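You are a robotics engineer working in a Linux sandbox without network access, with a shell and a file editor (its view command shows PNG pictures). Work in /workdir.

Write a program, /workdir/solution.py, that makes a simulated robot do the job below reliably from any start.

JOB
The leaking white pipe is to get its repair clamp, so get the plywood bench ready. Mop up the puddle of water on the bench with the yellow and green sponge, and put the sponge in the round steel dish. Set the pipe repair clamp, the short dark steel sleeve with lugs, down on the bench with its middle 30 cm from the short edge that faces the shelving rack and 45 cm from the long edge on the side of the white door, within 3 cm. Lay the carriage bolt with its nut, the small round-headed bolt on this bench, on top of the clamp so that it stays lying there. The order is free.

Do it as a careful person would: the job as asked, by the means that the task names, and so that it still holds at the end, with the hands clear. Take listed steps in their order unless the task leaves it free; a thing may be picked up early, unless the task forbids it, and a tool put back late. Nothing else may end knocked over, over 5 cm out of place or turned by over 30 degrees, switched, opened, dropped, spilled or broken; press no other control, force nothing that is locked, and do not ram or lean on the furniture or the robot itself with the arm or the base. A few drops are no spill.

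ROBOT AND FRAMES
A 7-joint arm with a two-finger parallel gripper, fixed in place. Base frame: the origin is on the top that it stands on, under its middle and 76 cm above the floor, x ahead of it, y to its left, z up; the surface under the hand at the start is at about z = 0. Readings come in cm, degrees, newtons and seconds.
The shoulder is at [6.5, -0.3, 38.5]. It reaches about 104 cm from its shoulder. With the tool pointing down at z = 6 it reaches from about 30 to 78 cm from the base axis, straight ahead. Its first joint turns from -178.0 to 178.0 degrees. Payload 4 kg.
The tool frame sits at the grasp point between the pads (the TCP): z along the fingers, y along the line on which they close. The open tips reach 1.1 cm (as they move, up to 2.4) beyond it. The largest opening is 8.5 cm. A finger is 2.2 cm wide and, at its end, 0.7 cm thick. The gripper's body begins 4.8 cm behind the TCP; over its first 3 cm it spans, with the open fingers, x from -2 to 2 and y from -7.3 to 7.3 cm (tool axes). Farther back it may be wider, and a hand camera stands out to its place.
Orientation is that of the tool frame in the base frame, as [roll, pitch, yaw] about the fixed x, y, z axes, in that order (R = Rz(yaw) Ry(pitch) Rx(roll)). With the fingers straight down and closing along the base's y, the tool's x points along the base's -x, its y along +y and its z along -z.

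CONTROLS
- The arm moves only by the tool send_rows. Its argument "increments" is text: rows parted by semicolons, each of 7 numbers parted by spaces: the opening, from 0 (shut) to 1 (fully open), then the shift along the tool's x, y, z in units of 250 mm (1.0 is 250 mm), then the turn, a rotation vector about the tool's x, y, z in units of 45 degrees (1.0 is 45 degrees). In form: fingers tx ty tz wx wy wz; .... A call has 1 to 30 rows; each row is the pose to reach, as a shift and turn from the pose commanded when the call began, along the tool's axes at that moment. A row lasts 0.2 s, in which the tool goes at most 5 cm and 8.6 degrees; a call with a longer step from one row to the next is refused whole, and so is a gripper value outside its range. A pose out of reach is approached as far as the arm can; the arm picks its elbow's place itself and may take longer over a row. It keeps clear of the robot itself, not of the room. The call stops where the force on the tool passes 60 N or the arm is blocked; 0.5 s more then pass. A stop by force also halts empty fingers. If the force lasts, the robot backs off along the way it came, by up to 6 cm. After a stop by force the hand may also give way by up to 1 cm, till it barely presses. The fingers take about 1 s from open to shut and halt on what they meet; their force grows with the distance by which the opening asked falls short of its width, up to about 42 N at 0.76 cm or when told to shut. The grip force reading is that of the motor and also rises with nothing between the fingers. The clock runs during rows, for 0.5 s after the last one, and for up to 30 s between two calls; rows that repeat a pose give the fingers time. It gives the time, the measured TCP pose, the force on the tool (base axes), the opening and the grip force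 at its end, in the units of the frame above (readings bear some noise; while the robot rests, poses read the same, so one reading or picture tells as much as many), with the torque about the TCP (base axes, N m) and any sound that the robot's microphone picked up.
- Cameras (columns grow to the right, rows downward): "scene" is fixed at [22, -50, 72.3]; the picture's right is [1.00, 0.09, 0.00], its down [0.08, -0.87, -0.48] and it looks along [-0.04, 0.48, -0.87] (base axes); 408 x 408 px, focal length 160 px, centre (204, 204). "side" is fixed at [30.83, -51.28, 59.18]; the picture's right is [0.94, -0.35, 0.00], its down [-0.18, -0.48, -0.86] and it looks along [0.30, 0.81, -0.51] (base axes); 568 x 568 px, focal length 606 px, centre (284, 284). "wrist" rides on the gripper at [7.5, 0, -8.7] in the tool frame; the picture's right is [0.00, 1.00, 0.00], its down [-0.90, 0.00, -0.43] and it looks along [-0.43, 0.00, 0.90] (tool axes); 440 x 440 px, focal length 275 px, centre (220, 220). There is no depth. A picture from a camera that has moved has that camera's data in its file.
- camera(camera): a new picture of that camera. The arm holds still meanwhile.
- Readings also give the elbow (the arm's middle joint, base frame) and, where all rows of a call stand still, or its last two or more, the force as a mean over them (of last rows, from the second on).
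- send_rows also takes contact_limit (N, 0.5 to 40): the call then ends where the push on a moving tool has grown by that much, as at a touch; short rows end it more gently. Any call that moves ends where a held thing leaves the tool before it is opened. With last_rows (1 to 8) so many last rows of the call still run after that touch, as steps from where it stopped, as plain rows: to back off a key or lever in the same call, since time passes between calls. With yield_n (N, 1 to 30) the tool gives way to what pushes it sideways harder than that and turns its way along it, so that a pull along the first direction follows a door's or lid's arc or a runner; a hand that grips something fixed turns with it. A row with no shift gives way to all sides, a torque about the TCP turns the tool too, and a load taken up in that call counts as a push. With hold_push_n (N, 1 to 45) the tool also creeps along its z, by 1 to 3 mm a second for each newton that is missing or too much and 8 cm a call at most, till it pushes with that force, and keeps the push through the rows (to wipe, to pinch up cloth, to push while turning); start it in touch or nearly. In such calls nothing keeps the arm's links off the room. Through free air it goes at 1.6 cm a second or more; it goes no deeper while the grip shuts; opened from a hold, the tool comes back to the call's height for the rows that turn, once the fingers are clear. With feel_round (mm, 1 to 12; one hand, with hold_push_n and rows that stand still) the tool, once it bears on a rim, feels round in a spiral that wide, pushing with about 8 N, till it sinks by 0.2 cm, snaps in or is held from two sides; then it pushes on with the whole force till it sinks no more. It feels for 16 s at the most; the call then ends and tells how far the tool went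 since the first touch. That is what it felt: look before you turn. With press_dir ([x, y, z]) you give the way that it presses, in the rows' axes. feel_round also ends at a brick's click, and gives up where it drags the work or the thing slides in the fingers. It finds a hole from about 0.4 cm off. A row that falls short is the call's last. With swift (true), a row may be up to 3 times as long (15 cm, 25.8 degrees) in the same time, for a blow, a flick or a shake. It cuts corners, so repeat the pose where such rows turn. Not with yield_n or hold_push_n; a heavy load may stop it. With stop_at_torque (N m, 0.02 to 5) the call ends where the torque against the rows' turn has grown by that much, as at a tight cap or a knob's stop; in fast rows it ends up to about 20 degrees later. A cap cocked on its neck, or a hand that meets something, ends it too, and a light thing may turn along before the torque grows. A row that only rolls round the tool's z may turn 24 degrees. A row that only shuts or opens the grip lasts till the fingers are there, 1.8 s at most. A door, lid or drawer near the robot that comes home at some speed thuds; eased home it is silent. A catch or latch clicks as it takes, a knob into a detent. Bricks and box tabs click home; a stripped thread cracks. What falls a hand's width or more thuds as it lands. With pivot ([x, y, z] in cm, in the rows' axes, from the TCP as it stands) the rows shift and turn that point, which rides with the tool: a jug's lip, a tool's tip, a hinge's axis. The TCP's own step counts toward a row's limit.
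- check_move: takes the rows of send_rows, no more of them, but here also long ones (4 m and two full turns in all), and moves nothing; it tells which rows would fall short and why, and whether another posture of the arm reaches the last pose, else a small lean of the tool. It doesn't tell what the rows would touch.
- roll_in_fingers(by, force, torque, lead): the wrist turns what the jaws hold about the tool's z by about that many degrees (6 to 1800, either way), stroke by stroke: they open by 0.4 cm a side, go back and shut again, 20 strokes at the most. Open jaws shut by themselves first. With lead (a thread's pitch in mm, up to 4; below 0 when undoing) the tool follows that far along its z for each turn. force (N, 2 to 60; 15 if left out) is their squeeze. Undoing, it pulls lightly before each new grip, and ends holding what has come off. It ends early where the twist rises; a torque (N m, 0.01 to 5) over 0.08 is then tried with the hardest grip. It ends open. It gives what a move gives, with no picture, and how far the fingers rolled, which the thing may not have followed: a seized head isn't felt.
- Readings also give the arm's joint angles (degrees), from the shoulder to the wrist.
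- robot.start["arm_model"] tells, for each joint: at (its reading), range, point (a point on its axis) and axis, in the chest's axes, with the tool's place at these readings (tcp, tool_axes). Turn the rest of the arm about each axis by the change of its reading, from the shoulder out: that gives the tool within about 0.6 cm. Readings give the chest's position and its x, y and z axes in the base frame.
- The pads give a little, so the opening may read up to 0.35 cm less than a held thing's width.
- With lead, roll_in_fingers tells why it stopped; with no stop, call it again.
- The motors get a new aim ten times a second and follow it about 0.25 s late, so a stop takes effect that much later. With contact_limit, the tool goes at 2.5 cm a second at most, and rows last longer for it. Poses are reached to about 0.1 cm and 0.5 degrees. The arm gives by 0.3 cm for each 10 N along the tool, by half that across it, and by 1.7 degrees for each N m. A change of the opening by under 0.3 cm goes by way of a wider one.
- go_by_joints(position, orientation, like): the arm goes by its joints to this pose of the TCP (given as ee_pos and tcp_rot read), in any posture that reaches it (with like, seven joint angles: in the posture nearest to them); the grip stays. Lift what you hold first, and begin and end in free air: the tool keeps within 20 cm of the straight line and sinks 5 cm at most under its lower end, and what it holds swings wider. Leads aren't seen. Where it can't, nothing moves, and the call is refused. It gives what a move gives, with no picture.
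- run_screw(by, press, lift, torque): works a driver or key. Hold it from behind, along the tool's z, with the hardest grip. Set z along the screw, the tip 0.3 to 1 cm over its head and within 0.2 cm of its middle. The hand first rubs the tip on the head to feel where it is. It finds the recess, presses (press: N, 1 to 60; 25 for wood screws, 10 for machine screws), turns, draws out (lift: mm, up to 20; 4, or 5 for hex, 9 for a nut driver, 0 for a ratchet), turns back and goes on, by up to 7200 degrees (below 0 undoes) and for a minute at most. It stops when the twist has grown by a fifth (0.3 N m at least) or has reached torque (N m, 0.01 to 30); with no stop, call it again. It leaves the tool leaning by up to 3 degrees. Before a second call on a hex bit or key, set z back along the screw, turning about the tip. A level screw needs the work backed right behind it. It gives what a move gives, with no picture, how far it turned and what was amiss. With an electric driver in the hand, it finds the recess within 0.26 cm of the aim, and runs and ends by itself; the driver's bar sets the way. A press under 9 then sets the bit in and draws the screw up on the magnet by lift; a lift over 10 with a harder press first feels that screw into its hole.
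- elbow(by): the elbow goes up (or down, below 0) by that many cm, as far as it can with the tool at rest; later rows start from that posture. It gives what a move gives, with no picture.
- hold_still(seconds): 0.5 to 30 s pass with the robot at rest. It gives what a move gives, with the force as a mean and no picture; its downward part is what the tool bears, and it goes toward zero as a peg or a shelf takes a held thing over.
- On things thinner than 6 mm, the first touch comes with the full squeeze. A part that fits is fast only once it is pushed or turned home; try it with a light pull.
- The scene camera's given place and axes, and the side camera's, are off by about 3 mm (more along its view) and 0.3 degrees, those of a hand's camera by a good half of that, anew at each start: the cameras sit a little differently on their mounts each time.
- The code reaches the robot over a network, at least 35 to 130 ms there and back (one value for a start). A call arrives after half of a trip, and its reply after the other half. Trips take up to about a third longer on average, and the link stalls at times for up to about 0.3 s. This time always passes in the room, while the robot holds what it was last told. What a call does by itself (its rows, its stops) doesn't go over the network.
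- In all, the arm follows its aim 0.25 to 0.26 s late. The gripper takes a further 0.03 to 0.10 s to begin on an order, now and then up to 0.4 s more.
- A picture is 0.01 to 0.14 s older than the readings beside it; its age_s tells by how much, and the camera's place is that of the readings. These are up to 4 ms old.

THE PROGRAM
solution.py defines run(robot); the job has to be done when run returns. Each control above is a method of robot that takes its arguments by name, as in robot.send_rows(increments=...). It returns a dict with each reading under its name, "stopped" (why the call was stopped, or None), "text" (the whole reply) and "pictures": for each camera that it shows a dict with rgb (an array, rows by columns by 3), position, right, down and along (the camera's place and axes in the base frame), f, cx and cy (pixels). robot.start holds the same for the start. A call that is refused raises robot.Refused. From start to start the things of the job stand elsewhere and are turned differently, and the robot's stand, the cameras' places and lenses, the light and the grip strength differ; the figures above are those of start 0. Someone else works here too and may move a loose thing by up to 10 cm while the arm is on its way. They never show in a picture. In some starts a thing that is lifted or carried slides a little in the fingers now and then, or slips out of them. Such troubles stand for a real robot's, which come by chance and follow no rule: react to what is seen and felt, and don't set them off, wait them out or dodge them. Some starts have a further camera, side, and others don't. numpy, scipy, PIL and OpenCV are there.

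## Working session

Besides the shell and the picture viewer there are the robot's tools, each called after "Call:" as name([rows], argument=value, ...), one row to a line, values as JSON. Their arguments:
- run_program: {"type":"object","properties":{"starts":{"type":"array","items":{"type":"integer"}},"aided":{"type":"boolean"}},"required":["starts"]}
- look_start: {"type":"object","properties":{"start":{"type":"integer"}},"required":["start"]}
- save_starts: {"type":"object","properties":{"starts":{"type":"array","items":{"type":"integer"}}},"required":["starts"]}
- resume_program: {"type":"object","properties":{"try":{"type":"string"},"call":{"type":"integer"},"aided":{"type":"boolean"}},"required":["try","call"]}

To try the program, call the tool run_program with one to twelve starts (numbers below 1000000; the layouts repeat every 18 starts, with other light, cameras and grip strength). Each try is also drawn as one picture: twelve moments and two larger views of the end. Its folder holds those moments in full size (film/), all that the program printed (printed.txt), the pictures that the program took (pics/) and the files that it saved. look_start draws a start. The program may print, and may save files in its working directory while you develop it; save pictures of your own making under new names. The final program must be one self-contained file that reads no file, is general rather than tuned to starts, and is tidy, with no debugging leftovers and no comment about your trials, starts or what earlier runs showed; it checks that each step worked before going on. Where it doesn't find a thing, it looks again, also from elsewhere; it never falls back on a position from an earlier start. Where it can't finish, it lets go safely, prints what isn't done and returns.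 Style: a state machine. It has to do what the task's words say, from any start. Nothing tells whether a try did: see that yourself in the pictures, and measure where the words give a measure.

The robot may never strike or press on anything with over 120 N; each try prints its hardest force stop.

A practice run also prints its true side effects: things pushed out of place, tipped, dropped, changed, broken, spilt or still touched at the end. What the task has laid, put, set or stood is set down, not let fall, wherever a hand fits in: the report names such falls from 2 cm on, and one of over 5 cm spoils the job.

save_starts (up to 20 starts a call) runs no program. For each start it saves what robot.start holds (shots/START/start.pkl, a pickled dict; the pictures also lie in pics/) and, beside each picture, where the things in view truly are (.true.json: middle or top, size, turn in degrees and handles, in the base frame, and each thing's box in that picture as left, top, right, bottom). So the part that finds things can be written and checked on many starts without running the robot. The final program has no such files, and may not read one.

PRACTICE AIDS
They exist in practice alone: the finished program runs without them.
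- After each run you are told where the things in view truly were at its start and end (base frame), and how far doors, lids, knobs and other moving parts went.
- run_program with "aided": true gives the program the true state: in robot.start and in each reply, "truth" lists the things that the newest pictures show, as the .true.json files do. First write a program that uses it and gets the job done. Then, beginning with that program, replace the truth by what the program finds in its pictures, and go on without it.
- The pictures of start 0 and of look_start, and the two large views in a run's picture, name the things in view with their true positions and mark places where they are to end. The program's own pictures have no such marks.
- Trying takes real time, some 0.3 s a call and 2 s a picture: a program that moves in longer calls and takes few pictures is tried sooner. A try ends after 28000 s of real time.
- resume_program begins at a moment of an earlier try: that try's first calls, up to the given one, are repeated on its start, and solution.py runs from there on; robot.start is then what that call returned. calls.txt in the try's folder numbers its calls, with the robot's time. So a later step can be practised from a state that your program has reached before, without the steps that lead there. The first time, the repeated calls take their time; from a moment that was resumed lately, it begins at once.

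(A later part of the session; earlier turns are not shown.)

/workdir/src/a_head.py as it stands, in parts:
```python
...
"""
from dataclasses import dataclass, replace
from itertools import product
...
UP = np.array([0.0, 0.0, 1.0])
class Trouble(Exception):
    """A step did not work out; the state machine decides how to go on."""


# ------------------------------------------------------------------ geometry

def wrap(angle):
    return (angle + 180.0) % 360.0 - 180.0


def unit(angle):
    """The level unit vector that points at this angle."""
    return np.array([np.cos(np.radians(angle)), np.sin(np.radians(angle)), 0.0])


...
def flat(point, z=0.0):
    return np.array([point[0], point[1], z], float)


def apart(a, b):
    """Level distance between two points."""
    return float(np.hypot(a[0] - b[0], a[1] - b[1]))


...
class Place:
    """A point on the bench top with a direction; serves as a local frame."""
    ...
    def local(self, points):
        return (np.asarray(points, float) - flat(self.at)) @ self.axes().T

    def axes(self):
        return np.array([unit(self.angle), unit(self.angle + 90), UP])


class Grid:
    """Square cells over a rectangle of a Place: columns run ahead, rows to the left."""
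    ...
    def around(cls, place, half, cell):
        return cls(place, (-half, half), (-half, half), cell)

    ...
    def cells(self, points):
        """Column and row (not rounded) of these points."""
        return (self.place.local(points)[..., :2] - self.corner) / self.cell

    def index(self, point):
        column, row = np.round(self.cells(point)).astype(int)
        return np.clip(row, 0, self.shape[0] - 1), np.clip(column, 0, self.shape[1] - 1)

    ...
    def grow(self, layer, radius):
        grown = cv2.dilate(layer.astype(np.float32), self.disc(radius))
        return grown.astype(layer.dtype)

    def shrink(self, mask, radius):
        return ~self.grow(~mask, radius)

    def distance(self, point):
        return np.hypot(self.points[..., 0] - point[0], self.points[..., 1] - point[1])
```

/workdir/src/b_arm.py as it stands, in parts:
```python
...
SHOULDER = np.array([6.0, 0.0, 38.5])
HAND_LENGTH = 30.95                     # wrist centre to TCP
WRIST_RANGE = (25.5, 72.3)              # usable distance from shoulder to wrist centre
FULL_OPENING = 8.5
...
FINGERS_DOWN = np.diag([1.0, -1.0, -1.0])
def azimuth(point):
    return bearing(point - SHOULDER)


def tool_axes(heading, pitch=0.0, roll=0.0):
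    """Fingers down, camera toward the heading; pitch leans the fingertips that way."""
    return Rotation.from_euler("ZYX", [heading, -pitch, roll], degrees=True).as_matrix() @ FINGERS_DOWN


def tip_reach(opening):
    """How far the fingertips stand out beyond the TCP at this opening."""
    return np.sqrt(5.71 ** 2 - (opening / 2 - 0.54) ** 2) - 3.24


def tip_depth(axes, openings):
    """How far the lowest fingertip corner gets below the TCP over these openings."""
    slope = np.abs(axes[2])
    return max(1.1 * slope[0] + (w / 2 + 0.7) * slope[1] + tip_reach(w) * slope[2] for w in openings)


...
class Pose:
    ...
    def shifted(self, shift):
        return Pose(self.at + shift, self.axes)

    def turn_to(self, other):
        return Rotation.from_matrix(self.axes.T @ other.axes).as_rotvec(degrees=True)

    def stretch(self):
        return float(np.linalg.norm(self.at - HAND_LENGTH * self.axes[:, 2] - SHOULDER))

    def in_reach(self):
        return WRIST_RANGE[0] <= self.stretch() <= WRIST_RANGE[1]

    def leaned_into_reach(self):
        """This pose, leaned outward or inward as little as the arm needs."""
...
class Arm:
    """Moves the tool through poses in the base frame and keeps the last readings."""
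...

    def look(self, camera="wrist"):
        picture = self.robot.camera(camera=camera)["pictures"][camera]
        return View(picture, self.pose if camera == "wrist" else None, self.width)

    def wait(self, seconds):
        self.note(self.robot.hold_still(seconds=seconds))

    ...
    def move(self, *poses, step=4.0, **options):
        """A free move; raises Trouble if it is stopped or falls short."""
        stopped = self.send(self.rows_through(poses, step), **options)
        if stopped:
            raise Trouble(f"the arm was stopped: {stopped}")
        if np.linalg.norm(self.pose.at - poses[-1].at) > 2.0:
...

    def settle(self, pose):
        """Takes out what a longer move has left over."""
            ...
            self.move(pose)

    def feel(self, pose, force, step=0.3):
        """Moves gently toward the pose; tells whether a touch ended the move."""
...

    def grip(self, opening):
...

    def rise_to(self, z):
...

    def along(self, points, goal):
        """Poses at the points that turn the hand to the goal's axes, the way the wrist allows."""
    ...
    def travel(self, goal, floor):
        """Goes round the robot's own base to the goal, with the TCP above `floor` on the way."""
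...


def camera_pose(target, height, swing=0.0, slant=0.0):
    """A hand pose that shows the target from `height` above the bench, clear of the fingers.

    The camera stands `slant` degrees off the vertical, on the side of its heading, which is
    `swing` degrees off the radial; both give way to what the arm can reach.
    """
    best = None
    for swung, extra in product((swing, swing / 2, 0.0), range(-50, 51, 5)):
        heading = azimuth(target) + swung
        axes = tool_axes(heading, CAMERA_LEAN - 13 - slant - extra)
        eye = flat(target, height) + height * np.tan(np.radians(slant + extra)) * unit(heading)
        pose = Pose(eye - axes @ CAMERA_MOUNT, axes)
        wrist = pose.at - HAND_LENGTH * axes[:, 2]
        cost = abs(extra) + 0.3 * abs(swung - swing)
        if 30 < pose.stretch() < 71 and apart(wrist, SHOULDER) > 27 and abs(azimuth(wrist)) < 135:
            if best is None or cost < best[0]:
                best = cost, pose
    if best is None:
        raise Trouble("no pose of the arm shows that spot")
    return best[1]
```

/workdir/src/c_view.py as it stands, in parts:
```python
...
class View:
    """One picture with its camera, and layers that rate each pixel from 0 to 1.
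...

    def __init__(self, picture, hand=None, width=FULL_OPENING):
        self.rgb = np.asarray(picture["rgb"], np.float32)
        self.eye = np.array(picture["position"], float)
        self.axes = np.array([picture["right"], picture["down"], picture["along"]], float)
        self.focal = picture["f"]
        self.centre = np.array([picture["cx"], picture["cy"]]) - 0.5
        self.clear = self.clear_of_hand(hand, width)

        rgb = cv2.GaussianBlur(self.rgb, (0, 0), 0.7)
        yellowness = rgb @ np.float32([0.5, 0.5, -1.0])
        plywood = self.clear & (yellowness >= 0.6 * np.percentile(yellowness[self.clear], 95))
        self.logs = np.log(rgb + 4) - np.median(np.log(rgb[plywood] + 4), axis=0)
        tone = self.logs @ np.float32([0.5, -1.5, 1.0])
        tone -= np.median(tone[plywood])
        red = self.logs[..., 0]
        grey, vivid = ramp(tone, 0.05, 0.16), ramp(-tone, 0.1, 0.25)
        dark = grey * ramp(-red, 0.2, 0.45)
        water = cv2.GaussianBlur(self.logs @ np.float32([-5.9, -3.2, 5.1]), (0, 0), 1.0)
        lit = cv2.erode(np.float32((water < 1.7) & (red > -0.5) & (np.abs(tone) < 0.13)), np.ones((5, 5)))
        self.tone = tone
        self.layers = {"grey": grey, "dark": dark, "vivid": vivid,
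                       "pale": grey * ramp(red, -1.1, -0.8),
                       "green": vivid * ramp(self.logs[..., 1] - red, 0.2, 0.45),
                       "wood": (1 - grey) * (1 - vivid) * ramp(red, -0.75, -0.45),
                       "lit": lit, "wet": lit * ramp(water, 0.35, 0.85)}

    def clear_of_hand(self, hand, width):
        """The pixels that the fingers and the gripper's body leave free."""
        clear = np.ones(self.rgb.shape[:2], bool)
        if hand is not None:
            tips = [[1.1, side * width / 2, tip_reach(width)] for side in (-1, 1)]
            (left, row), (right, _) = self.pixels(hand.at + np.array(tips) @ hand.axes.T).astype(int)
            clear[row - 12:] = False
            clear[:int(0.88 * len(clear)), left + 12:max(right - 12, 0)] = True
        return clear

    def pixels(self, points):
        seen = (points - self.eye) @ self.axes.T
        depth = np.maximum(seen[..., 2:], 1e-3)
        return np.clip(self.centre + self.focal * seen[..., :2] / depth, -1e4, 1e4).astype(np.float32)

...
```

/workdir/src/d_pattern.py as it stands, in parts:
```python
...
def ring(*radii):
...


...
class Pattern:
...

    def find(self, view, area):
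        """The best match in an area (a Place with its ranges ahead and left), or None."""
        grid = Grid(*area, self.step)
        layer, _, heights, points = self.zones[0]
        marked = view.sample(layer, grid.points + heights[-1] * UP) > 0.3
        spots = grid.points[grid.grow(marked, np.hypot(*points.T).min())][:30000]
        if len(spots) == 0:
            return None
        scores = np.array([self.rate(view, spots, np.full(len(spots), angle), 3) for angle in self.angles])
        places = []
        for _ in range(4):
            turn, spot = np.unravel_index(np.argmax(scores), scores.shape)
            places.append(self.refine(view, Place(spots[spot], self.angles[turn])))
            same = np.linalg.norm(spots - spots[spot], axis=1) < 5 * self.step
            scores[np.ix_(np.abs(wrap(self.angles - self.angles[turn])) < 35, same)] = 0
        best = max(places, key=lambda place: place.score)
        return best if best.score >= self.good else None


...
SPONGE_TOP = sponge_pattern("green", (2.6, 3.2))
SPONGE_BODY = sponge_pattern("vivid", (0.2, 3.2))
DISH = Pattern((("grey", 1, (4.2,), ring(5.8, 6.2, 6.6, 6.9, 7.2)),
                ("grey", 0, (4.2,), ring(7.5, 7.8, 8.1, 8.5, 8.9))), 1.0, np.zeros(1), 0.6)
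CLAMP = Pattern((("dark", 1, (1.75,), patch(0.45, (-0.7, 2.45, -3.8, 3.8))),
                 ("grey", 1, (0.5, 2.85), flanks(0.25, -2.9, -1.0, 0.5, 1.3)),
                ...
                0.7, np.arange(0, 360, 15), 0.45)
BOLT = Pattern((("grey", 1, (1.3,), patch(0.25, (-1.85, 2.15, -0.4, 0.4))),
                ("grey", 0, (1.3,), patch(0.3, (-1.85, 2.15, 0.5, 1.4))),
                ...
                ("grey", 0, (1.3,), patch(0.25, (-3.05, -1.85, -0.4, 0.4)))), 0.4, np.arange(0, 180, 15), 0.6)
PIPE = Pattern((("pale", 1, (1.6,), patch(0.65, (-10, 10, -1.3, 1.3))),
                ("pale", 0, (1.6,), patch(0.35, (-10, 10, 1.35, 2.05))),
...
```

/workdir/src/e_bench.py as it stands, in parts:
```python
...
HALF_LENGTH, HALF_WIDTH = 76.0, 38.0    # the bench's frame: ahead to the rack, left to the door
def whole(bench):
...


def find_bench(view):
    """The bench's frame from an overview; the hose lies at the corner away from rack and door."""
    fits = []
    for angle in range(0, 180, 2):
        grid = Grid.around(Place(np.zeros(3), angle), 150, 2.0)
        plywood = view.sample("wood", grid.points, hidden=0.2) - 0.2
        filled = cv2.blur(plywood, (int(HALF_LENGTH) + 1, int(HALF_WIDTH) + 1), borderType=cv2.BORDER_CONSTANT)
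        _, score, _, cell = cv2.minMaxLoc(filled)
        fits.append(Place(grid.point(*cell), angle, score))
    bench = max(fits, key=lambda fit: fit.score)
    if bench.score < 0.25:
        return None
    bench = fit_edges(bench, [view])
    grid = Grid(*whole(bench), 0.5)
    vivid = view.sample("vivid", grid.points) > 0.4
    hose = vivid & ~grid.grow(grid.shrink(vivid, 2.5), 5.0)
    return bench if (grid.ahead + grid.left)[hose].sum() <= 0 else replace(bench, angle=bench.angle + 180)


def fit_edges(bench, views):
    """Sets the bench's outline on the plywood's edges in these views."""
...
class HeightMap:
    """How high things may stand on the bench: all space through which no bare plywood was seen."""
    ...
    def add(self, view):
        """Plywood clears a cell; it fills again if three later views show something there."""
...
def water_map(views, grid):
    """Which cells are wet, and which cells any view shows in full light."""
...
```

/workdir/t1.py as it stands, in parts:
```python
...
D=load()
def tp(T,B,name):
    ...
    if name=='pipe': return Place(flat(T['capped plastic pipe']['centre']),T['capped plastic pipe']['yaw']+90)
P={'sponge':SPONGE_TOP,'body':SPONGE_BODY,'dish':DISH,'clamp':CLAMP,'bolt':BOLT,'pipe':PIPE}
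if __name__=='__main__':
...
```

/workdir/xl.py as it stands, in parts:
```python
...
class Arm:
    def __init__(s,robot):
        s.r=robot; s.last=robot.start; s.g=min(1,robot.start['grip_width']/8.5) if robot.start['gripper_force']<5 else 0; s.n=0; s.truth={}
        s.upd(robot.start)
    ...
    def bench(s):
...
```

View /workdir/v/t.png

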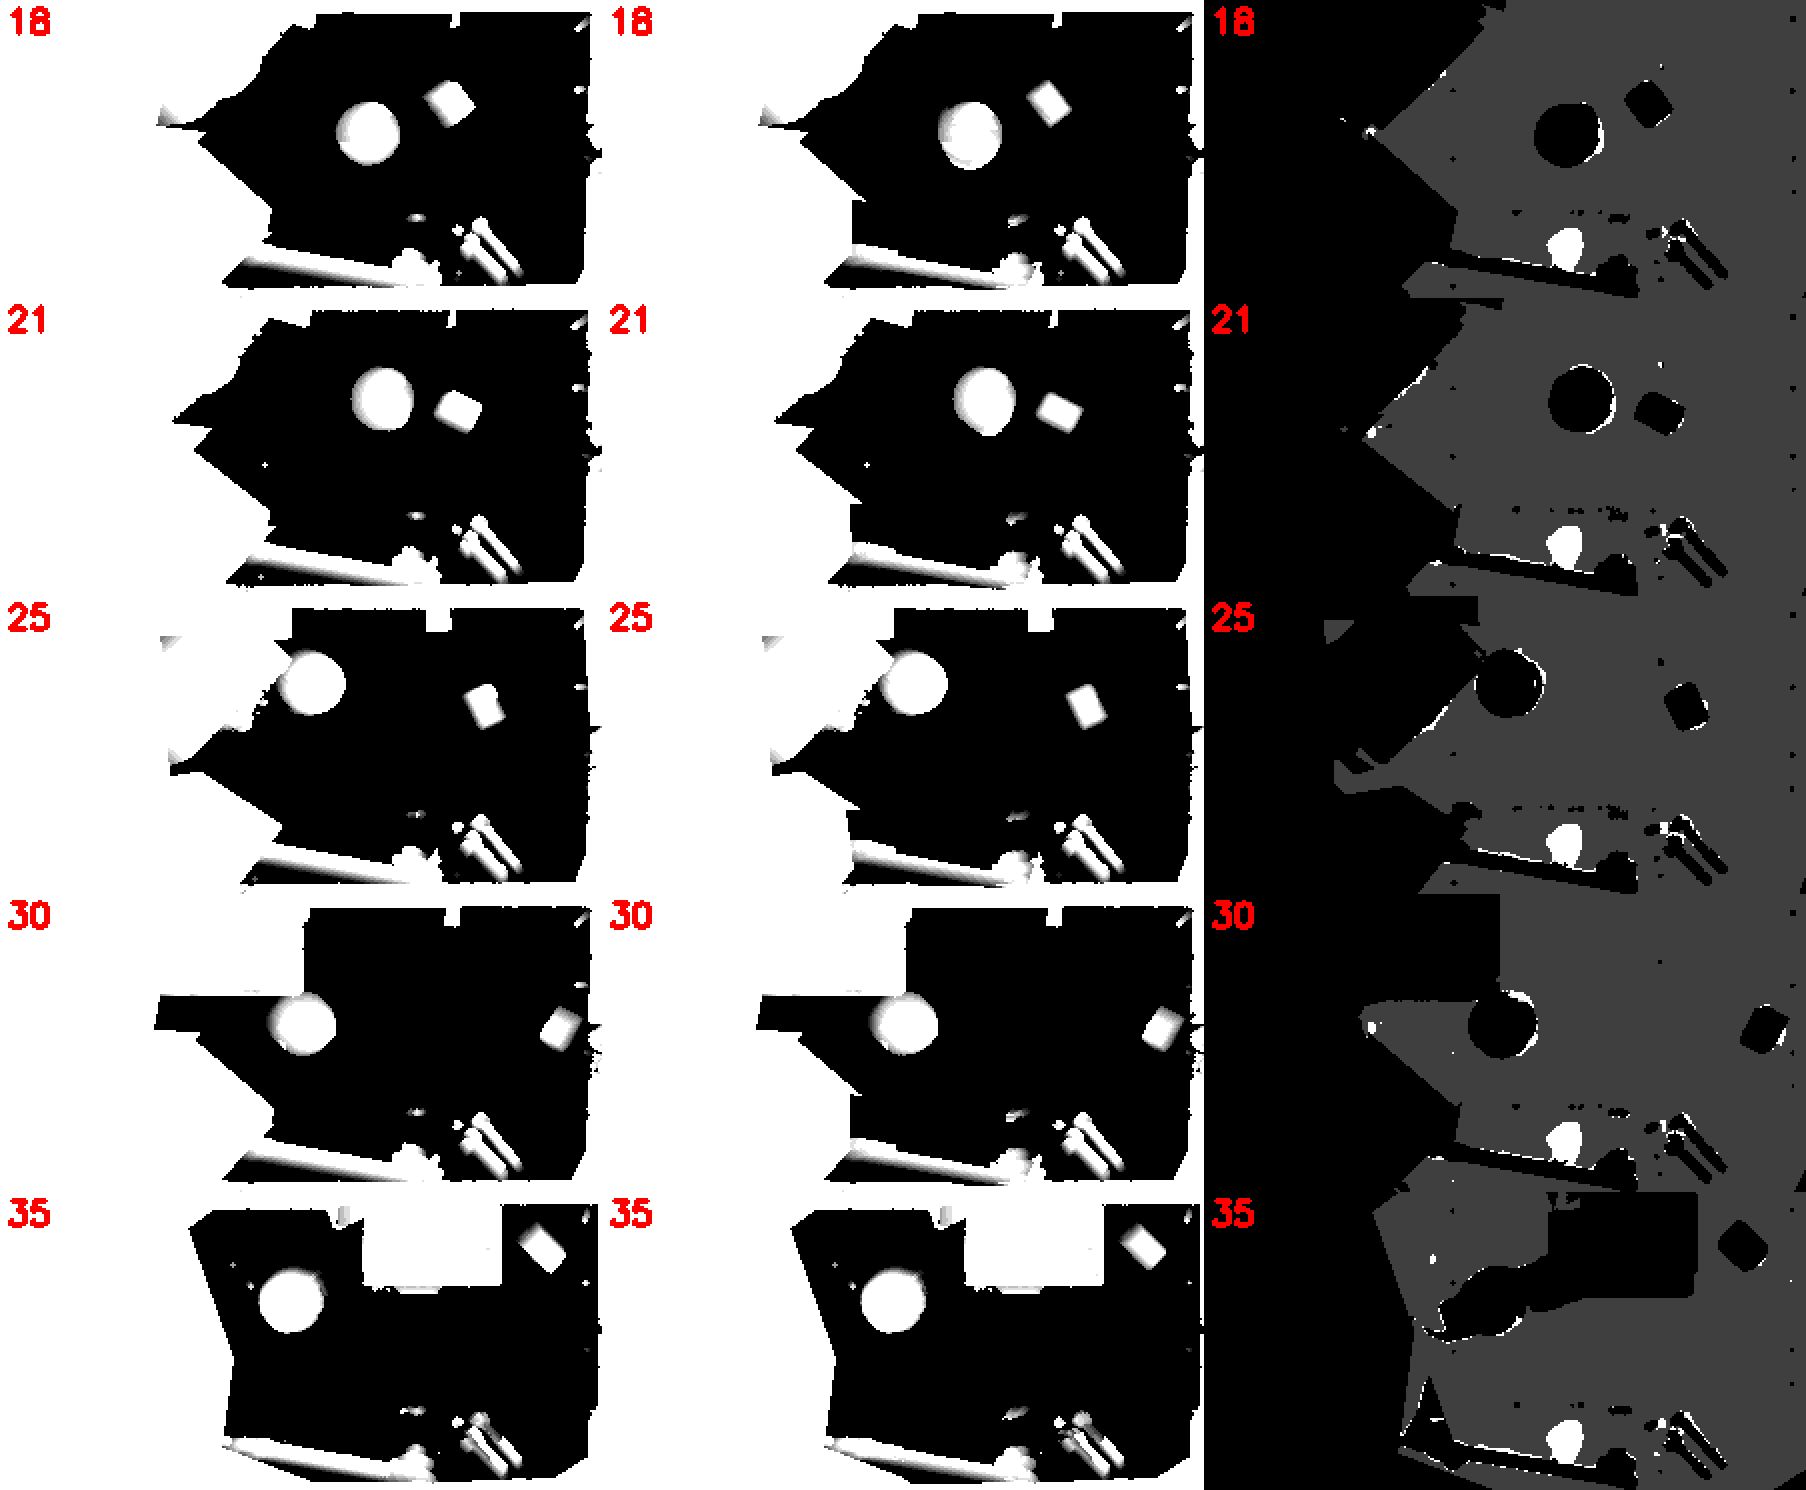

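```bash
cd /workdir
python - <<'E'
s=open('src/a_head.py').read()
s=s.replace("""    def index(self, point):
        column, row = np.round(self.cells(point)).astype(int)
""","""    def index(self, points):
        column, row = np.moveaxis(np.round(self.cells(points)).astype(int), -1, 0)
""").replace("from dataclasses import","from collections import Counter\nfrom dataclasses import")
open('src/a_head.py','w').write(s)
s=open('src/b_arm.py').read()
s=s.replace("""    def look(self, camera="wrist"):
        picture = self.robot.camera(camera=camera)["pictures"][camera]
        return View(picture, self.pose if camera == "wrist" else None, self.width)

""","""    def picture(self, camera):
        return self.robot.camera(camera=camera)["pictures"][camera]

""").replace("""    def turn_to(self""","""    def backed(self, distance):
        return self.shifted(-distance * self.axes[:, 2])

    def world(self, points):
        return self.at + np.asarray(points, float) @ self.axes.T

    def turn_to(self""").replace("WRIST_RANGE = (25.5, 72.3) ","WRIST_RANGE = (25.5, 72.5) ")
open('src/b_arm.py','w').write(s)
s=open('src/c_view.py').read()
s=s.replace("hand=None, width=FULL_OPENING):","hand=None, width=FULL_OPENING, load=None):").replace("self.clear_of_hand(hand, width)","self.clear_of_hand(hand, width, load)")
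a=s.index("    def clear_of_hand"); b=s.index("    def pixels")
s=s[:a]+'''    def clear_of_hand(self, hand, width, load):
        """The pixels that the gripper and its load (corners in the tool frame) leave free."""
        clear = np.ones(self.rgb.shape[:2], np.uint8)
        if hand is not None:
            tips = [[1.1, side * width / 2, tip_reach(width)] for side in (-1, 1)]
            (left, row), (right, _) = self.pixels(hand.world(tips)).astype(int)
            clear[row - 12:] = 0
            clear[:int(0.88 * len(clear)), left + 12:max(right - 12, 0)] = 1
        if load is not None:
            hull = cv2.convexHull(self.pixels(hand.world(load)).astype(np.int32))
            cv2.polylines(cv2.fillConvexPoly(clear, hull, 0), [hull], True, 0, 24)
        return clear > 0

'''+s[b:]
open('src/c_view.py','w').write(s)
s=open('src/d_pattern.py').read()
s=s.replace("def find(self, view, area):","def find(self, view, area, leniency=1.0):").replace("best.score >= self.good else","best.score >= leniency * self.good else")
open('src/d_pattern.py','w').write(s)
s=open('src/e_bench.py').read()
s=s.replace('''def find_bench(view)''','''def around(point, half):
    return Place(flat(point)), (-half, half), (-half, half)


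def fit_bench(view)''')
open('src/e_bench.py','w').write(s)
E
sed -i 's/find_bench/fit_bench/g' t2.py
cat > src/f_plan.py <<'E'


# ------------------------------------------------------------------ planning

CARRY_HEIGHT = 2.8                      # loads are carried low, round other things
MARGIN = 1.2                            # and this far above those that they must cross


@dataclass(frozen=True, eq=False)
class Thing:
    name: str
    patterns: tuple
    footprint: np.ndarray               # points (ahead, left) in its own frame
    height: float
    opening: float = 0.0                # of the fingers, before and after the grip
    squeeze: float = 0.0                # opening asked for in the grip
    widths: tuple = ()                  # range of the opening while it is held

    def find(self, view, area, leniency=1.0):
        return next(filter(None, (pattern.find(view, area, leniency) for pattern in self.patterns)), None)

    def points(self, z=0.0):
        return np.column_stack([self.footprint, np.full(len(self.footprint), z)])


def rectangle(behind, ahead, side):
    return np.array(list(product(np.linspace(behind, ahead, 2 + int(2 * (ahead - behind))),
                                 np.linspace(-side, side, 2 + int(4 * side)))))


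SPONGE = Thing("sponge", (SPONGE_TOP, SPONGE_BODY), rectangle(-4.5, 4.5, 3.0), 3.2, 8.5, 4.7, (4.0, 6.5))
DISH = Thing("dish", (DISH_RIM,), np.vstack([ring(*np.arange(0.5, 7.6, 0.25))]), 4.2)
CLAMP = Thing("clamp", (CLAMP_TOP,), np.vstack([rectangle(-0.7, 2.4, 3.8), rectangle(-3.0, -0.7, 1.3)]),
              3.5, 5.5, 0.0, (2.0, 3.2))
BOLT = Thing("bolt", (BOLT_TOP,), rectangle(-2.2, 2.2, 1.0), 2.0, 3.2, 0.0, (0.55, 1.35))

BOLT_AXIS = 0.9 * UP                    # the middle of the bolt as it lies on the bench
BOLT_SEAT = (-0.45, 0.0, 4.25)          # and as it lies on the clamp, head on the lug, nut on the sleeve
BOLT_TILT = 11.0                        # by which its nut end is raised to lie there


@dataclass(frozen=True)
class Hold:
    """A grip: the tool's pose in the frame of the thing as it rests on the bench."""
    thing: Thing
    grip: Pose

    def pose(self, place, lift=0.0):
        return Pose(place.world(self.grip.at) + lift * UP, place.axes().T @ self.grip.axes)

    def load(self, z=0.0):
        """The thing's footprint at its height z, in the tool frame."""
        return (self.thing.points(z) - self.grip.at) @ self.grip.axes

    def lean(self):
        return float(np.degrees(np.arccos(min(1.0, -self.grip.axes[2, 2]))))

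    def on_clamp(self, clamp):
        """The tool's pose with the bolt of this hold on its seat."""
        turn = clamp.axes().T @ Rotation.from_euler("y", -BOLT_TILT, degrees=True).as_matrix()
        return Pose(clamp.world(BOLT_SEAT) + turn @ (self.grip.at - BOLT_AXIS), turn @ self.grip.axes)


def hand_points(opening):
    """Low points of fingertips, knuckles, body and camera, in the tool frame."""
    half, tip = opening / 2, tip_reach(opening)
    return np.array([*product((-1.1, 0, 1.1), (-half - 0.7, -half, half, half + 0.7), (tip,)),
                     *product((-1.1, 1.1), (-half - 1.5, half + 1.5), (-1.0,)),
                     *product((-2, 0, 2), np.linspace(-7.3, 7.3, 11), (-4.8,)),
                     *product((6, 7.5, 9), (-2, 0, 2), (-7.5,))])


def grip_at(point, axes, openings, depth=0.3):
    """The tool with the line of its fingers through the point, and its tips `depth` above the bench."""
    z = tip_depth(axes, openings) + depth
    return Pose(np.asarray(point, float) + (z - point[2]) / axes[2, 2] * axes[:, 2], axes)


class Terrain:
    """Heights on the bench: what the map shows, with the known things at their true heights."""

    def __init__(self, space, places, pipe, without=None):
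        self.grid = grid = space.grid
        heights = space.heights()
        known = np.zeros(grid.shape)
        if pipe is not None:
            aside = np.abs(pipe.local(grid.points)[..., 1])
            known[(aside < 1.7) & (heights > 0)] = 3.4
            heights[aside < 4.0] = 0
        for thing, place in places.items():
            covered = np.zeros(grid.shape, bool)
            covered[grid.index(place.world(thing.points()))] = True
            heights[grid.grow(covered, 2.5)] = 0
            if thing is not without:
                known = np.maximum(known, thing.height * grid.shrink(grid.grow(covered, 1.0), 1.0))
        self.heights = np.maximum(heights, known)
        self.room = ndimage.distance_transform_edt(self.heights < CARRY_HEIGHT - 0.5) * grid.cell
        self.radius = grid.distance(SHOULDER)

    def overlap(self, pose, points, heights=None):
        """By how much these points of the tool frame lie deeper than things are high."""
        points = pose.world(points)
        below = (self.heights if heights is None else heights)[self.grid.index(points)]
        return float(np.max(np.where(below > 0, below - points[:, 2], 0.0).clip(0)))

    def route(self, start, goal, radius):
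        """Points about 2 cm apart on the roomiest short way from the start to the goal."""
        grid = self.grid
        cost = (1 + 0.15 * np.clip(radius + 3 - self.room, 0, None) ** 2 + 10 * (self.room < radius)
                + 0.3 * np.clip(np.abs(self.radius - 50) - 22, 0, None))
        nodes = np.arange(cost.size).reshape(grid.shape)
        links = [(nodes[:, :-1], nodes[:, 1:], 1), (nodes[:-1], nodes[1:], 1),
                 (nodes[:-1, :-1], nodes[1:, 1:], 1.41), (nodes[:-1, 1:], nodes[1:, :-1], 1.41)]
        a, b, length = (np.concatenate([np.broadcast_to(link[k], link[0].shape).ravel() for link in links])
                        for k in range(3))
        graph = sparse.csr_matrix((length * (cost.flat[a] + cost.flat[b]), (a, b)), (cost.size, cost.size))
        _, toward = dijkstra(graph, False, nodes[grid.index(goal)], return_predecessors=True)
        way = [nodes[grid.index(start)]]
        while toward[way[-1]] >= 0:
            way.append(toward[way[-1]])
        points = ndimage.uniform_filter1d(grid.points.reshape(-1, 3)[way], 9, axis=0, mode="nearest")
        return [*points[3:-2:3], flat(goal)]

    def raised(self, poses, hold):
        """The poses at the heights that keep hand and load clear, rising early and sinking late."""
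        heights = self.grid.grow(self.heights, 1.0) + MARGIN
        load, hand = hold.load(), hand_points(hold.thing.opening / 2)
        levels = []
        for pose in poses:
            pose = pose.shifted((CARRY_HEIGHT - pose.world(load)[:, 2].min()) * UP)
            levels.append(pose.at[2] + self.overlap(pose, np.vstack([load, hand]), heights))
        levels = ndimage.maximum_filter1d(levels, 3, mode="nearest")
        return [Pose(flat(pose.at, z), pose.axes).leaned_into_reach() for pose, z in zip(poses, levels)]

    def free_spot(self, near, avoid):
        """A roomy spot in easy reach, near one point and away from some others."""
        cost = (self.grid.distance(near) + 20 * np.clip(10 - self.room, 0, None)
                + 20 * np.clip(np.abs(self.radius - 50) - 15, 0, None))
        for point in avoid:
            cost += 20 * np.clip(15 - self.grid.distance(point), 0, None)
        return self.grid.points[np.unravel_index(np.argmin(cost), cost.shape)]


def cheapest(options, what):
    """The second entry of the (cost, choice) pair that costs least."""
    options = list(options)
    if not options:
        raise Trouble(f"the {what} is out of the arm's reach")
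    return min(options, key=lambda option: option[0])[1]


def twist(pose):
    """How far the wrist is turned from its middle in this pose."""
    return abs(wrap(pose.heading - azimuth(pose.at)))


def sponge_holds(sponge, terrain):
    """Across its width; upright where the arm reaches, else leaning and as square as may be."""
    for end, skew, slide in product((0, 180), (0, -12, 12, -24, 24), (0, -1.5, 1.5)):
        middle = sponge.point(slide, 0, 2.2)
        pose = Pose(flat(middle, 3.0), tool_axes(sponge.angle + end + skew))
        for _ in range(3):
            pose = grip_at(middle, pose.leaned_into_reach().axes, (SPONGE.squeeze, FULL_OPENING), 0.35)
        roll = abs(np.degrees(np.arcsin(pose.axes[2, 1])))
        place = replace(sponge, angle=sponge.angle + end)
        hold = Hold(SPONGE, Pose(place.local(pose.at), place.axes() @ pose.axes))
        if hold.lean() < 1:
            hold = Hold(SPONGE, Pose(flat(hold.grip.at, 2.9), hold.grip.axes))
        yield (roll + 0.2 * hold.lean() + 0.25 * abs(skew) + 1.5 * abs(slide) + 0.02 * twist(pose)
               + 4 * terrain.overlap(pose, hand_points(FULL_OPENING))), (hold, place)


def clamp_holds(clamp, goal, terrain):
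    """By the lugs, which leaves the sprung sleeve alone; with the place where it is to stand."""
    hand = hand_points(CLAMP.opening)
    for pitch in range(-36, 37, 2):
        hold = Hold(CLAMP, grip_at((-2.25, 0, 1.0), tool_axes(0, pitch), (2.6, CLAMP.opening), 0.35))
        if not hold.pose(clamp).in_reach():
            continue
        for swing in range(-180, 180, 20):
            place = Place(goal, azimuth(goal) + swing)
            pose = hold.pose(place)
            if pose.in_reach():
                yield (abs(pitch) + 0.1 * abs(swing)
                       + 10 * terrain.overlap(pose, np.vstack([hand, hold.load()]))), (hold, place)


def bolt_holds(bolt, clamp):
    """By the shank, leaning so that the arm reaches both the bolt and its seat."""
    for pitch, roll in product(range(-35, 36, 2), (0, -8, 8, -16, 16)):
        hold = Hold(BOLT, grip_at(BOLT_AXIS, tool_axes(0, pitch, roll), (0.9, BOLT.opening)))
        if hold.pose(bolt).in_reach() and hold.on_clamp(clamp).in_reach():
            yield abs(pitch - 3) + 3 * abs(roll), hold


def mop_strokes(water, pipe):
    """Places of the sponge, in rows, that cover these wet points up to the pipe's side."""
    middle = water.mean(axis=0)
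    angle, limit = azimuth(middle), np.inf
    if pipe is not None and np.abs(pipe.local(water)[:, 1]).min() < 8:
        aside = pipe.local(middle)[1]
        angle, limit = pipe.angle - 90 * np.sign(aside), abs(aside) - PIPE_RADIUS
    frame = Place(middle, angle)
    (rear, right, _), (front, left, _) = frame.local(water).min(axis=0), frame.local(water).max(axis=0)
    last = (limit if front > limit - 3 else front + 1.5) - 4.5
    first = min(rear - 1.5 + 4.5, last)
    sides = [min(right + 1.0, 0), max(left - 1.0, 0)]
    rows = np.linspace(first, last, 1 + int(np.ceil((last - first) / 5)))
    return [Place(frame.point(ahead, side), angle)
            for k, ahead in enumerate(rows) for side in sides[::(-1) ** k]]
E
sed -i 's/^DISH = Pattern((/DISH_RIM = Pattern((/; s/^CLAMP = Pattern/CLAMP_TOP = Pattern/; s/^BOLT = Pattern/BOLT_TOP = Pattern/; s/^PIPE = Pattern/PIPE_RADIUS = 1.35\nPIPE_TOP = Pattern/' src/d_pattern.py
sed -i "s/'dish':DISH,'clamp':CLAMP,'bolt':BOLT,'pipe':PIPE/'dish':DISH_RIM,'clamp':CLAMP_TOP,'bolt':BOLT_TOP,'pipe':PIPE_TOP/" t1.py
cat > src/g_job.py <<'E'


# ----------------------------------------------------------------- the robot

GOAL = (HALF_LENGTH - 30.0, HALF_WIDTH - 45.0)      # the clamp's place, in the bench's frame
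GOAL_TOLERANCE = 1.8                                # leaves the rest of the 3 cm for errors of measuring
OVERVIEW = ((14, 14), (52, 15), (52, -17), (16, -19), (34, -2), (-20, -18), (-20, 18), (-54, -18), (-54, 18))
FREE_HEIGHT = 12.0                                  # the empty hand travels above this


class Worker:
    """What the robot knows of the bench, and the skills that the states are made of."""

    def __init__(self, robot):
        self.arm = Arm(robot)
        self.bench = self.space = self.pipe = self.hold = None
        self.places = {}
        self.keep_free = []

    def terrain(self, without=None):
        return Terrain(self.space, self.places, self.pipe, without)

    def look(self):
        load = self.hold and np.vstack([self.hold.load(), self.hold.load(self.hold.thing.height)])
        view = View(self.arm.picture("wrist"), self.arm.pose, self.arm.width, load)
        self.space.add(view)
        return view

    def look_at(self, point, height, swing=0.0, slant=0.0):
        pose = camera_pose(point, height, swing, slant)
        self.arm.travel(pose, FREE_HEIGHT if height < 40 else 2 * FREE_HEIGHT)
        return self.look()

    def overview_spots(self):
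        """Points that cover the bench as far as the arm reaches, from the goal's half on."""
        spots = [self.bench.point(*spot) for spot in OVERVIEW]
        return [flat(SHOULDER) + np.clip(apart(spot, SHOULDER), 30, 90) * unit(azimuth(spot))
                for spot in spots if abs(azimuth(spot)) < 130]

    def note(self, thing, view, area, leniency=1.0):
        """Finds the thing in the view, and remembers where it is or that it is not there."""
        self.places.pop(thing, None)
        place = thing.find(view, area, leniency)
        if place:
            self.places[thing] = place
        return place

    def search(self, thing, near=None):
        """Looks for the thing round its last place, and then all over the bench."""
        spots = self.overview_spots()
        looks = [(spot, 45) for spot in spots] + [(spot, 36, 40, 15) for spot in spots]
        if near is not None:
            looks.sort(key=lambda look: apart(look[0], near))
            looks[:0] = [(near, 28), (near, 42), (near, 30, 50, 15), (near, 30, -50, 15)]
        for look in looks:
            try:
                view = self.look_at(*look)
            except OutOfReach:
                continue
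            if self.note(thing, view, whole(self.bench)):
                return self.places[thing]
        raise Trouble(f"the {thing.name} is nowhere to be seen")

    def known(self, thing):
        return self.places.get(thing) or self.search(thing)

    def afresh(self, thing):
        return self.search(thing, self.known(thing).at)

    def approach(self, thing, plan):
        """Hovers over the thing until a picture from there confirms its place; gives the picture.

        `plan` turns the thing's place into a hold and the place that the hold refers to.
        """
        arm = self.arm
        for _ in range(5):
            hold, place = plan(self.known(thing))
            arm.rise_to(FREE_HEIGHT - 3)
            arm.grip(thing.opening)
            arm.travel(hold.pose(place).backed(8.0).leaned_into_reach(), FREE_HEIGHT - 3)
            view = self.look()
            seen = self.note(thing, view, around(place.at, 14))
            if seen is None:
                self.search(thing, place.at)
                continue
            turn = wrap(seen.angle - place.angle)
            if thing is not CLAMP and abs(turn) > 90:
                seen = self.places[thing] = replace(seen, angle=seen.angle + 180)
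            if apart(seen.at, place.at) < 2.0 and abs(wrap(seen.angle - place.angle)) < 12:
                return view
        raise Trouble(f"the {thing.name} does not stay where it was seen")

    def take(self, hold, place):
        arm, pose = self.arm, hold.pose(place)
        arm.move(pose.backed(5.0))
        arm.settle(pose.backed(5.0))
        if arm.feel(pose, 6.0, 0.5) and np.linalg.norm(arm.pose.at - pose.at) > 0.5:
            raise Trouble(f"the fingers met something on their way to the {hold.thing.name}")
        arm.grip(hold.thing.squeeze)
        self.hold = hold
        self.check_grip()

    def holding(self):
        if self.hold is None or not self.hold.thing.widths[0] <= self.arm.width <= self.hold.thing.widths[1]:
            return False
        return self.hold.thing is not SPONGE or self.arm.reply["gripper_force"] > 1.5

    def check_grip(self):
        if not self.holding():
            raise Trouble(f"the {self.hold.thing.name} is not rightly in the fingers")

    def carry(self, goal):
        """Carries the load low and round other things, to just over the goal pose."""
        arm, terrain = self.arm, self.terrain(self.hold.thing)
        radius = np.linalg.norm(self.hold.load()[:, :2], axis=1).max() + 1.5
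        points = [flat(point, goal.at[2]) for point in terrain.route(arm.pose.at, goal.at, radius)]
        poses = terrain.raised([arm.pose, *arm.along(points, goal)], self.hold)
        arm.move(poses[0], step=1.0)
        self.check_grip()
        arm.move(*poses[1:], step=2.0)
        self.check_grip()

    def lower(self, pose):
        """Lowers the load at the pose until it touches."""
        arm = self.arm
        arm.move(Pose(flat(pose.at, arm.pose.at[2]), pose.axes), step=1.0)
        touched = arm.feel(pose.shifted(-1.2 * UP), 3.0)
        self.check_grip()
        if not touched:
            raise Trouble(f"the {self.hold.thing.name} touched nothing")

    def release(self, place, opening=None):
        arm, thing = self.arm, self.hold.thing
        arm.grip(opening or thing.opening)
        self.hold, self.places[thing] = None, place
        arm.move(arm.pose.backed(6.0).leaned_into_reach(), step=1.0)

    def park(self):
        """Sets the load down on a free spot of the bench."""
        spot = self.terrain(self.hold.thing).free_spot(self.arm.pose.at, self.keep_free)
        turn = azimuth(spot) - azimuth(self.arm.pose.at)
        place = Place(spot, self.arm.pose.heading - self.hold.grip.heading + turn)
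        self.carry(self.hold.pose(place))
        self.lower(self.hold.pose(place))
        self.release(place)


# --------------------------------------------------------- the state machine

class Job(Worker):
    """The states: each method gives the next one, and any Trouble leads to `recover`."""
    PARTS = {"water": "mopping up the puddle", "sponge": "putting the sponge in the dish",
             "clamp": "setting the clamp in its place", "bolt": "laying the bolt on the clamp"}
    TRIES = 6

    def __init__(self, robot):
        super().__init__(robot)
        self.robot = robot
        self.done, self.tries = set(), Counter()
        self.views = []
        self.puddle = self.water = self.goal = self.clamp_goal = self.bare_clamp = None

    def run(self):
        state = self.find_bench
        while state:
            try:
                state = state()
            except (Trouble, self.robot.Refused) as trouble:
                print(f"{state.__name__}: {trouble}")
                state = {"recover": self.let_go, "let_go": self.choose, "finish": None}.get(
                    state.__name__, self.recover)
        for part, words in self.PARTS.items():
            if part not in self.done:
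                print(f"Not done: {words}.")
        if len(self.done) == len(self.PARTS):
            print("The bench is ready.")

    def may_try(self, part):
        self.tries[part] += 1
        return self.tries[part] <= self.TRIES

    def choose(self):
        if self.goal is None:
            return self.find_bench if self.may_try("bench") else self.finish
        if "water" not in self.done and self.may_try("water"):
            return self.inspect_water
        if "sponge" not in self.done and self.may_try("sponge"):
            return self.take_sponge
        if "clamp" not in self.done and self.may_try("clamp"):
            return self.take_clamp
        if "clamp" in self.done and "bolt" not in self.done and self.may_try("bolt"):
            return self.take_bolt
        return self.finish

    def find_bench(self):
        if self.tries["bench"]:
            aside = unit(60 * (-1) ** self.tries["bench"])
            self.arm.travel(camera_pose(40 * aside, 45), 2 * FREE_HEIGHT)
        self.bench = fit_bench(View(self.arm.picture("scene")))
        if self.bench is None:
            raise Trouble("the scene camera does not show the bench")
        self.space = HeightMap(self.bench)
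        return self.survey

    def survey(self):
        self.views += [self.look_at(spot, 52) for spot in self.overview_spots()[:4]]
        self.bench = fit_edges(self.bench, self.views)
        self.pipe = self.best(PIPE_TOP)
        if self.pipe and self.bench.local(self.pipe.at)[1] > 0 and self.may_try("bench"):
            self.bench = replace(self.bench, angle=self.bench.angle + 180)      # the pipe lies far from the door
            return self.survey
        self.places = {thing: place for thing in (SPONGE, DISH, CLAMP, BOLT) if (place := self.best(thing))}
        self.goal = self.bench.point(*GOAL)
        self.keep_free = [self.goal]
        return self.choose

    def best(self, sought):
        found = filter(None, (sought.find(view, whole(self.bench)) for view in self.views))
        return max(found, key=lambda place: place.score, default=None)

    # The puddle and the sponge

    def find_puddle(self):
        grid = self.space.grid
        for spot in [None, *self.overview_spots()[::-1]]:
            if spot is not None:
                self.views.append(self.look_at(spot, 45))
            patches, count = ndimage.label(grid.shrink(water_map(self.views, grid)[0], 1.0))
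            sizes = np.bincount(patches.ravel(), minlength=2)[1:] * grid.cell ** 2
            if sizes.max() > 8:
                self.puddle = grid.points[patches == 1 + np.argmax(sizes)]
                self.keep_free.append(self.puddle.mean(axis=0))
                return self.inspect_water
        raise Trouble("no puddle is to be seen")

    def inspect_water(self):
        if self.puddle is None:
            return self.find_puddle
        middle = self.puddle.mean(axis=0)
        views = [self.look_at(middle, 32, swing, 12) for swing in (45, -45)]
        self.pipe = PIPE_TOP.find(views[-1], around(middle, 14)) or self.pipe
        grid = Grid.around(Place(middle), 18, 0.2)
        region = np.zeros(grid.shape, bool)
        region[grid.index(self.puddle)] = True
        region = grid.grow(region, 2.6)
        wet, lit = water_map(views + (self.views if self.water is None else []), grid)
        wet = grid.grow(grid.shrink(wet, 0.4), 0.4) & region
        print("water", wet.sum() * 0.04, "unlit", (region & ~lit).sum() * 0.04)
        if self.water is not None and wet.sum() * grid.cell ** 2 < 1.0:
            self.done.add("water")
            return self.choose
        self.water = grid.points[wet]
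        return self.take_sponge

    def take_sponge(self):
        def plan(sponge):
            return cheapest(sponge_holds(sponge, self.terrain(SPONGE)), "sponge")

        self.done.discard("sponge")
        self.known(DISH)
        self.approach(SPONGE, plan)
        self.take(*plan(self.places[SPONGE]))
        if self.hold.lean() > 4 and self.may_try("fetch"):
            return self.fetch_sponge
        return self.stow_sponge if "water" in self.done or self.tries["water"] > self.TRIES else self.mop

    def fetch_sponge(self):
        self.park()
        return self.take_sponge

    def mop(self):
        arm, hold = self.arm, self.hold
        strokes = mop_strokes(self.water, self.pipe)
        self.carry(hold.pose(strokes[0]))
        self.look()
        self.lower(hold.pose(strokes[0]))
        lift = arm.pose.at[2] - hold.grip.at[2]
        for place in strokes + strokes[-2::-1]:
            arm.move(hold.pose(place, lift), step=0.5)
            self.check_grip()
        self.look()
        return self.stow_sponge

    def stow_sponge(self):
        arm, hold = self.arm, self.hold
        for _ in range(3):
            dish = self.places[DISH]
            place = Place(dish.at, azimuth(dish.at))
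            self.carry(hold.pose(place))
            seen = self.note(DISH, self.look(), around(dish.at, 12), leniency=0.7)
            if seen is None:
                raise Trouble("the dish is no longer there")
            if apart(seen.at, dish.at) < 1.5:
                place = replace(place, at=seen.at)
                self.lower(hold.pose(place).leaned_into_reach())
                self.release(place, 7.6)
                return self.check_sponge
        raise Trouble("the dish does not stay where it was seen")

    def check_sponge(self):
        dish = self.afresh(DISH)
        sponge = self.note(SPONGE, self.look(), around(dish.at, 15))
        if sponge and apart(sponge.at, dish.at) < 2.5:
            self.done.add("sponge")
        return self.choose

    # The clamp

    def take_clamp(self):
        def plan(clamp):
            hold, self.clamp_goal = cheapest(clamp_holds(clamp, self.goal, self.terrain(CLAMP)), "clamp")
            return hold, clamp

        self.look_at(self.goal, 32)
        self.approach(CLAMP, plan)
        self.take(*plan(self.places[CLAMP]))
        return self.set_clamp

    def set_clamp(self):
        pose = self.hold.pose(self.clamp_goal)
        self.carry(pose)
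        self.lower(pose)
        self.release(self.clamp_goal)
        return self.check_clamp

    def check_clamp(self):
        if apart(self.afresh(CLAMP).at, self.goal) < GOAL_TOLERANCE:
            self.done.add("clamp")
        return self.choose

    # The bolt

    def take_bolt(self):
        def plan(bolt):
            return cheapest(bolt_holds(bolt, self.known(CLAMP)), "bolt"), bolt

        bolt = self.known(BOLT)
        if abs(wrap(bolt.angle - azimuth(bolt.at))) > 90:
            self.places[BOLT] = replace(bolt, angle=bolt.angle + 180)
        self.approach(BOLT, plan)
        self.take(*plan(self.places[BOLT]))
        return self.lay_bolt

    def lay_bolt(self):
        arm, hold, clamp = self.arm, self.hold, self.places[CLAMP]
        stance = hold.on_clamp(clamp).shifted(-8.5 * unit(clamp.angle) + 1.8 * UP)
        self.carry(stance)
        arm.move(stance)
        view = self.look()
        self.bare_clamp = view, stance
        seen = self.note(CLAMP, view, around(clamp.at, 6))
        if seen is None or apart(seen.at, self.goal) > GOAL_TOLERANCE:
            self.done.discard("clamp")
            raise Trouble("the clamp is no longer in its place")
        seat = hold.on_clamp(seen)
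        arm.move(seat.shifted(1.8 * UP), step=1.5)
        arm.settle(seat.shifted(1.8 * UP))
        arm.feel(seat, 2.5, 0.25)
        self.check_grip()
        self.release(Place(seen.point(BOLT_SEAT[0]), seen.angle), 2.2)
        return self.check_bolt

    def check_bolt(self):
        before, stance = self.bare_clamp
        self.arm.move(stance.shifted(4 * UP), stance)
        self.look()
        self.done.add("bolt")
        return self.choose

    # Troubles and the end

    def recover(self):
        self.arm.wait(0.5)
        if self.holding():
            self.park()
            return self.choose
        return self.let_go

    def let_go(self):
        """Opens the hand, low over the bench if there is something in it, and lifts it clear."""
        arm, hold = self.arm, self.hold
        if hold:
            if self.holding():
                arm.feel(Pose(flat(arm.pose.at, hold.grip.at[2]), arm.pose.axes), 3.0)
            self.hold = None
            self.places[hold.thing] = Place(flat(arm.pose.at), arm.pose.heading)
            arm.grip(hold.thing.opening)
        arm.rise_to(FREE_HEIGHT)
        if hold:
            self.afresh(hold.thing)
        return self.choose

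    def finish(self):
        self.arm.rise_to(2 * FREE_HEIGHT)
        return None


def run(robot):
    Job(robot).run()
E
python - <<'E'
s=open('/workdir/src/a_head.py').read()
s=s.replace('''how to go on."""
''','''how to go on."""


class OutOfReach(Trouble):
    """No pose of the arm serves."""
''')
open('/workdir/src/a_head.py','w').write(s)
s=open('/workdir/src/b_arm.py').read()
s=s.replace('raise Trouble("no pose of the arm shows','raise OutOfReach("no pose of the arm shows')
open('/workdir/src/b_arm.py','w').write(s)
s=open('/workdir/src/f_plan.py').read()
s=s.replace('raise Trouble(f"the {what} is out','raise OutOfReach(f"the {what} is out')
open('/workdir/src/f_plan.py','w').write(s)
E
cat > dbg.py <<'E'


import pickle as _pk, traceback as _tb, time as _tm
_LOG=[]; _ST=['']
def run(robot):
    job=Job(robot); arm=job.arm
    def r(x): return np.round(np.array(x,float),1).tolist()
    for name,f in list(vars(Job).items()):
        if callable(f) and not name.startswith('_') and name not in('run','may_try','best','choose'):
            def mk(f,name):
                def w(*a,**k):
                    _ST[0]=name
                    _EV.append(f"> {name} t={arm.reply['time']:.0f} cpu={_tm.process_time():.0f} pic={len(_LOG)} w={arm.width:.2f} gf={arm.reply['gripper_force']:.1f} z={arm.pose.at[2]:.2f}")
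                    return f(job,*a,**k)
                w.__name__=name; return w
            setattr(job,name,mk(f,name))
    pic0=robot.camera
    def picture(camera):
        rep=pic0(camera=camera); p=rep['pictures'][camera]
        load=job.hold and np.vstack([job.hold.load(),job.hold.load(job.hold.thing.height)])
        _LOG.append(dict(state=_ST[0],cam=camera,pic=p,at=arm.pose.at,axes=arm.pose.axes,width=arm.width,load=load,truth=rep.get('truth'),places={t.name:(p.at,p.angle,p.score) for t,p in job.places.items()},hold=job.hold and (job.hold.grip.at,job.hold.grip.axes)))
        return p
    arm.picture=picture
    note0=job.note
    def note(thing,view,area,leniency=1.0):
        p=note0(thing,view,area,leniency); _EV.append(f"   {thing.name} {p and (r(p.at[:2]),round(p.angle),round(p.score,2))} pic={len(_LOG)-1}"); return p
    job.note=note
    send0=arm.send
    def send(poses,**o):
        s=send0(poses,**o)
        if s or o or len(poses)==2 and poses[0] is poses[1]: _EV.append(f"   send {o} z={arm.pose.at[2]:.2f} aim={poses[-1].at[2]:.2f} w={arm.width:.2f} gf={arm.reply['gripper_force']:.1f} F={r(arm.reply['force'])} {s}")
        return s
    arm.send=send
    try: job.run()
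    except Exception: _tb.print_exc(); print(_tb.format_exc())
    open('events.txt','w').write('\n'.join(_EV))
    _pk.dump(dict(log=_LOG,bench=job.bench and (job.bench.at,job.bench.angle),pipe=job.pipe and (job.pipe.at,job.pipe.angle),puddle=job.puddle,start=robot.start.get('truth')),open('log.pkl','wb'))
_EV=[]
E
cat > mk.sh <<'E'
#!/bin/sh
cd /workdir; cat src/*.py > solution.py; [ -n "$1" ] && cat "$1.py" >> solution.py; python -c "import solution"; wc -l solution.py
E
chmod +x mk.sh; ./mk.sh dbg
cat > t3.py <<'E'
from t1 import *
for n,(V,T,B) in D.items():
    b=Place(B.point(0,-14.9),B.angle); m=HeightMap(b)
    for k in('s0','s1','s2','s3','p1','p2'): m.add(V[k])
    pl={t:tp(T,B,t.name) for t in(SPONGE,DISH,CLAMP,BOLT)}; pipe=tp(T,B,'pipe')
    h,p=cheapest(sponge_holds(pl[SPONGE],Terrain(m,pl,pipe,SPONGE)),'')
    print(n,'sponge',h.grip.at.round(1),Rotation.from_matrix(h.grip.axes@FINGERS_DOWN).as_euler('ZYX',degrees=True).round(),round(h.pose(p).stretch(),1),end=' ')
    pl.pop(SPONGE); m=HeightMap(b); m.doubts[:]=0
    h,p=cheapest(clamp_holds(pl[CLAMP],B.point(46,-21.9),Terrain(m,pl,pipe,CLAMP)),''); print('clamp',h.grip.at.round(2),round(h.lean()),round(wrap(p.angle-azimuth(p.at))),end=' ')
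    h=cheapest(bolt_holds(pl[BOLT],p),''); print('bolt',h.grip.at.round(2),round(h.lean()))
E
python t3.py
```

```text
1203 solution.py
18 sponge [0.  0.  2.9] [0. 0. 0.] 59.0 clamp [-2.25  0.    2.77] 0 0 bolt [-0.1   0.    2.82] 3
19 sponge [0.  0.  2.9] [-0.  0.  0.] 70.0 clamp [-2.25  0.    2.77] 0 0 bolt [-0.1   0.    2.82] 3
20 sponge [-0.   0.1  2.9] [ 0. -3. -7.] 72.4 clamp [-2.45  0.    2.87] 6 0 bolt [-0.1   0.    2.82] 3
21 sponge [0.  0.  2.9] [0. 0. 0.] 67.1 clamp [-2.45  0.    2.87] 6 0 bolt [-0.1   0.    2.82] 3
22 sponge [-0.2  0.   2.8] [-12. -14.  -2.] 72.3 clamp [-2.45  0.    2.87] 6 0 bolt [-0.1   0.    2.82] 3
23 sponge [0.  0.  2.9] [0. 0. 0.] 62.5 clamp [-2.45  0.    2.87] 6 0 bolt [-0.1   0.    2.82] 3
24 sponge [-0.  -0.   2.9] [-0. -0.  0.] 72.5 clamp [-2.38  0.    2.84] 4 0 bolt [-0.1   0.    2.82] 3
25 sponge [0.  0.  2.9] [0. 0. 0.] 67.9 clamp [-2.25  0.    2.77] 0 0 bolt [-0.1   0.    2.82] 3
26 sponge [-0.2 -0.3  3.4] [-1. -8. 15.] 72.0 clamp [-2.25  0.    2.77] 0 0 bolt [-0.1   0.    2.82] 3
27 sponge [-1.5 -0.   2.9] [24.  0.  0.] 71.2 clamp [-2.25  0.    2.77] 0 0 bolt [-0.1   0.    2.82] 3
29 sponge [-0.2 -0.1  2.8] [ 24. -19.  -0.] 72.3 clamp [-2.38  0.    2.84] 4 0 bolt [-0.1   0.    2.82] 3
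30 sponge [-0.3  0.8  3.7] [-20. -20. -23.] 71.5 clamp [-2.25  0.    2.77] 0 0 bolt [-0.1   0.    2.82] 3
31 sponge [-0.1 -0.5  3.5] [-1. -6. 19.] 71.9 clamp [-2.25  0.    2.77] 0 0 bolt [-0.1   0.    2.82] 3
34 sponge [-0.1  0.7  3.7] [  1.  -2. -25.] 71.7 clamp [-2.25  0.    2.77] 0 0 bolt [-0.1   0.    2.82] 3
35 sponge [0.  0.  2.9] [0. 0. 0.] 32.3 clamp [-2.25  0.    2.77] 0 0 bolt [0.1  0.   2.82] 3
```

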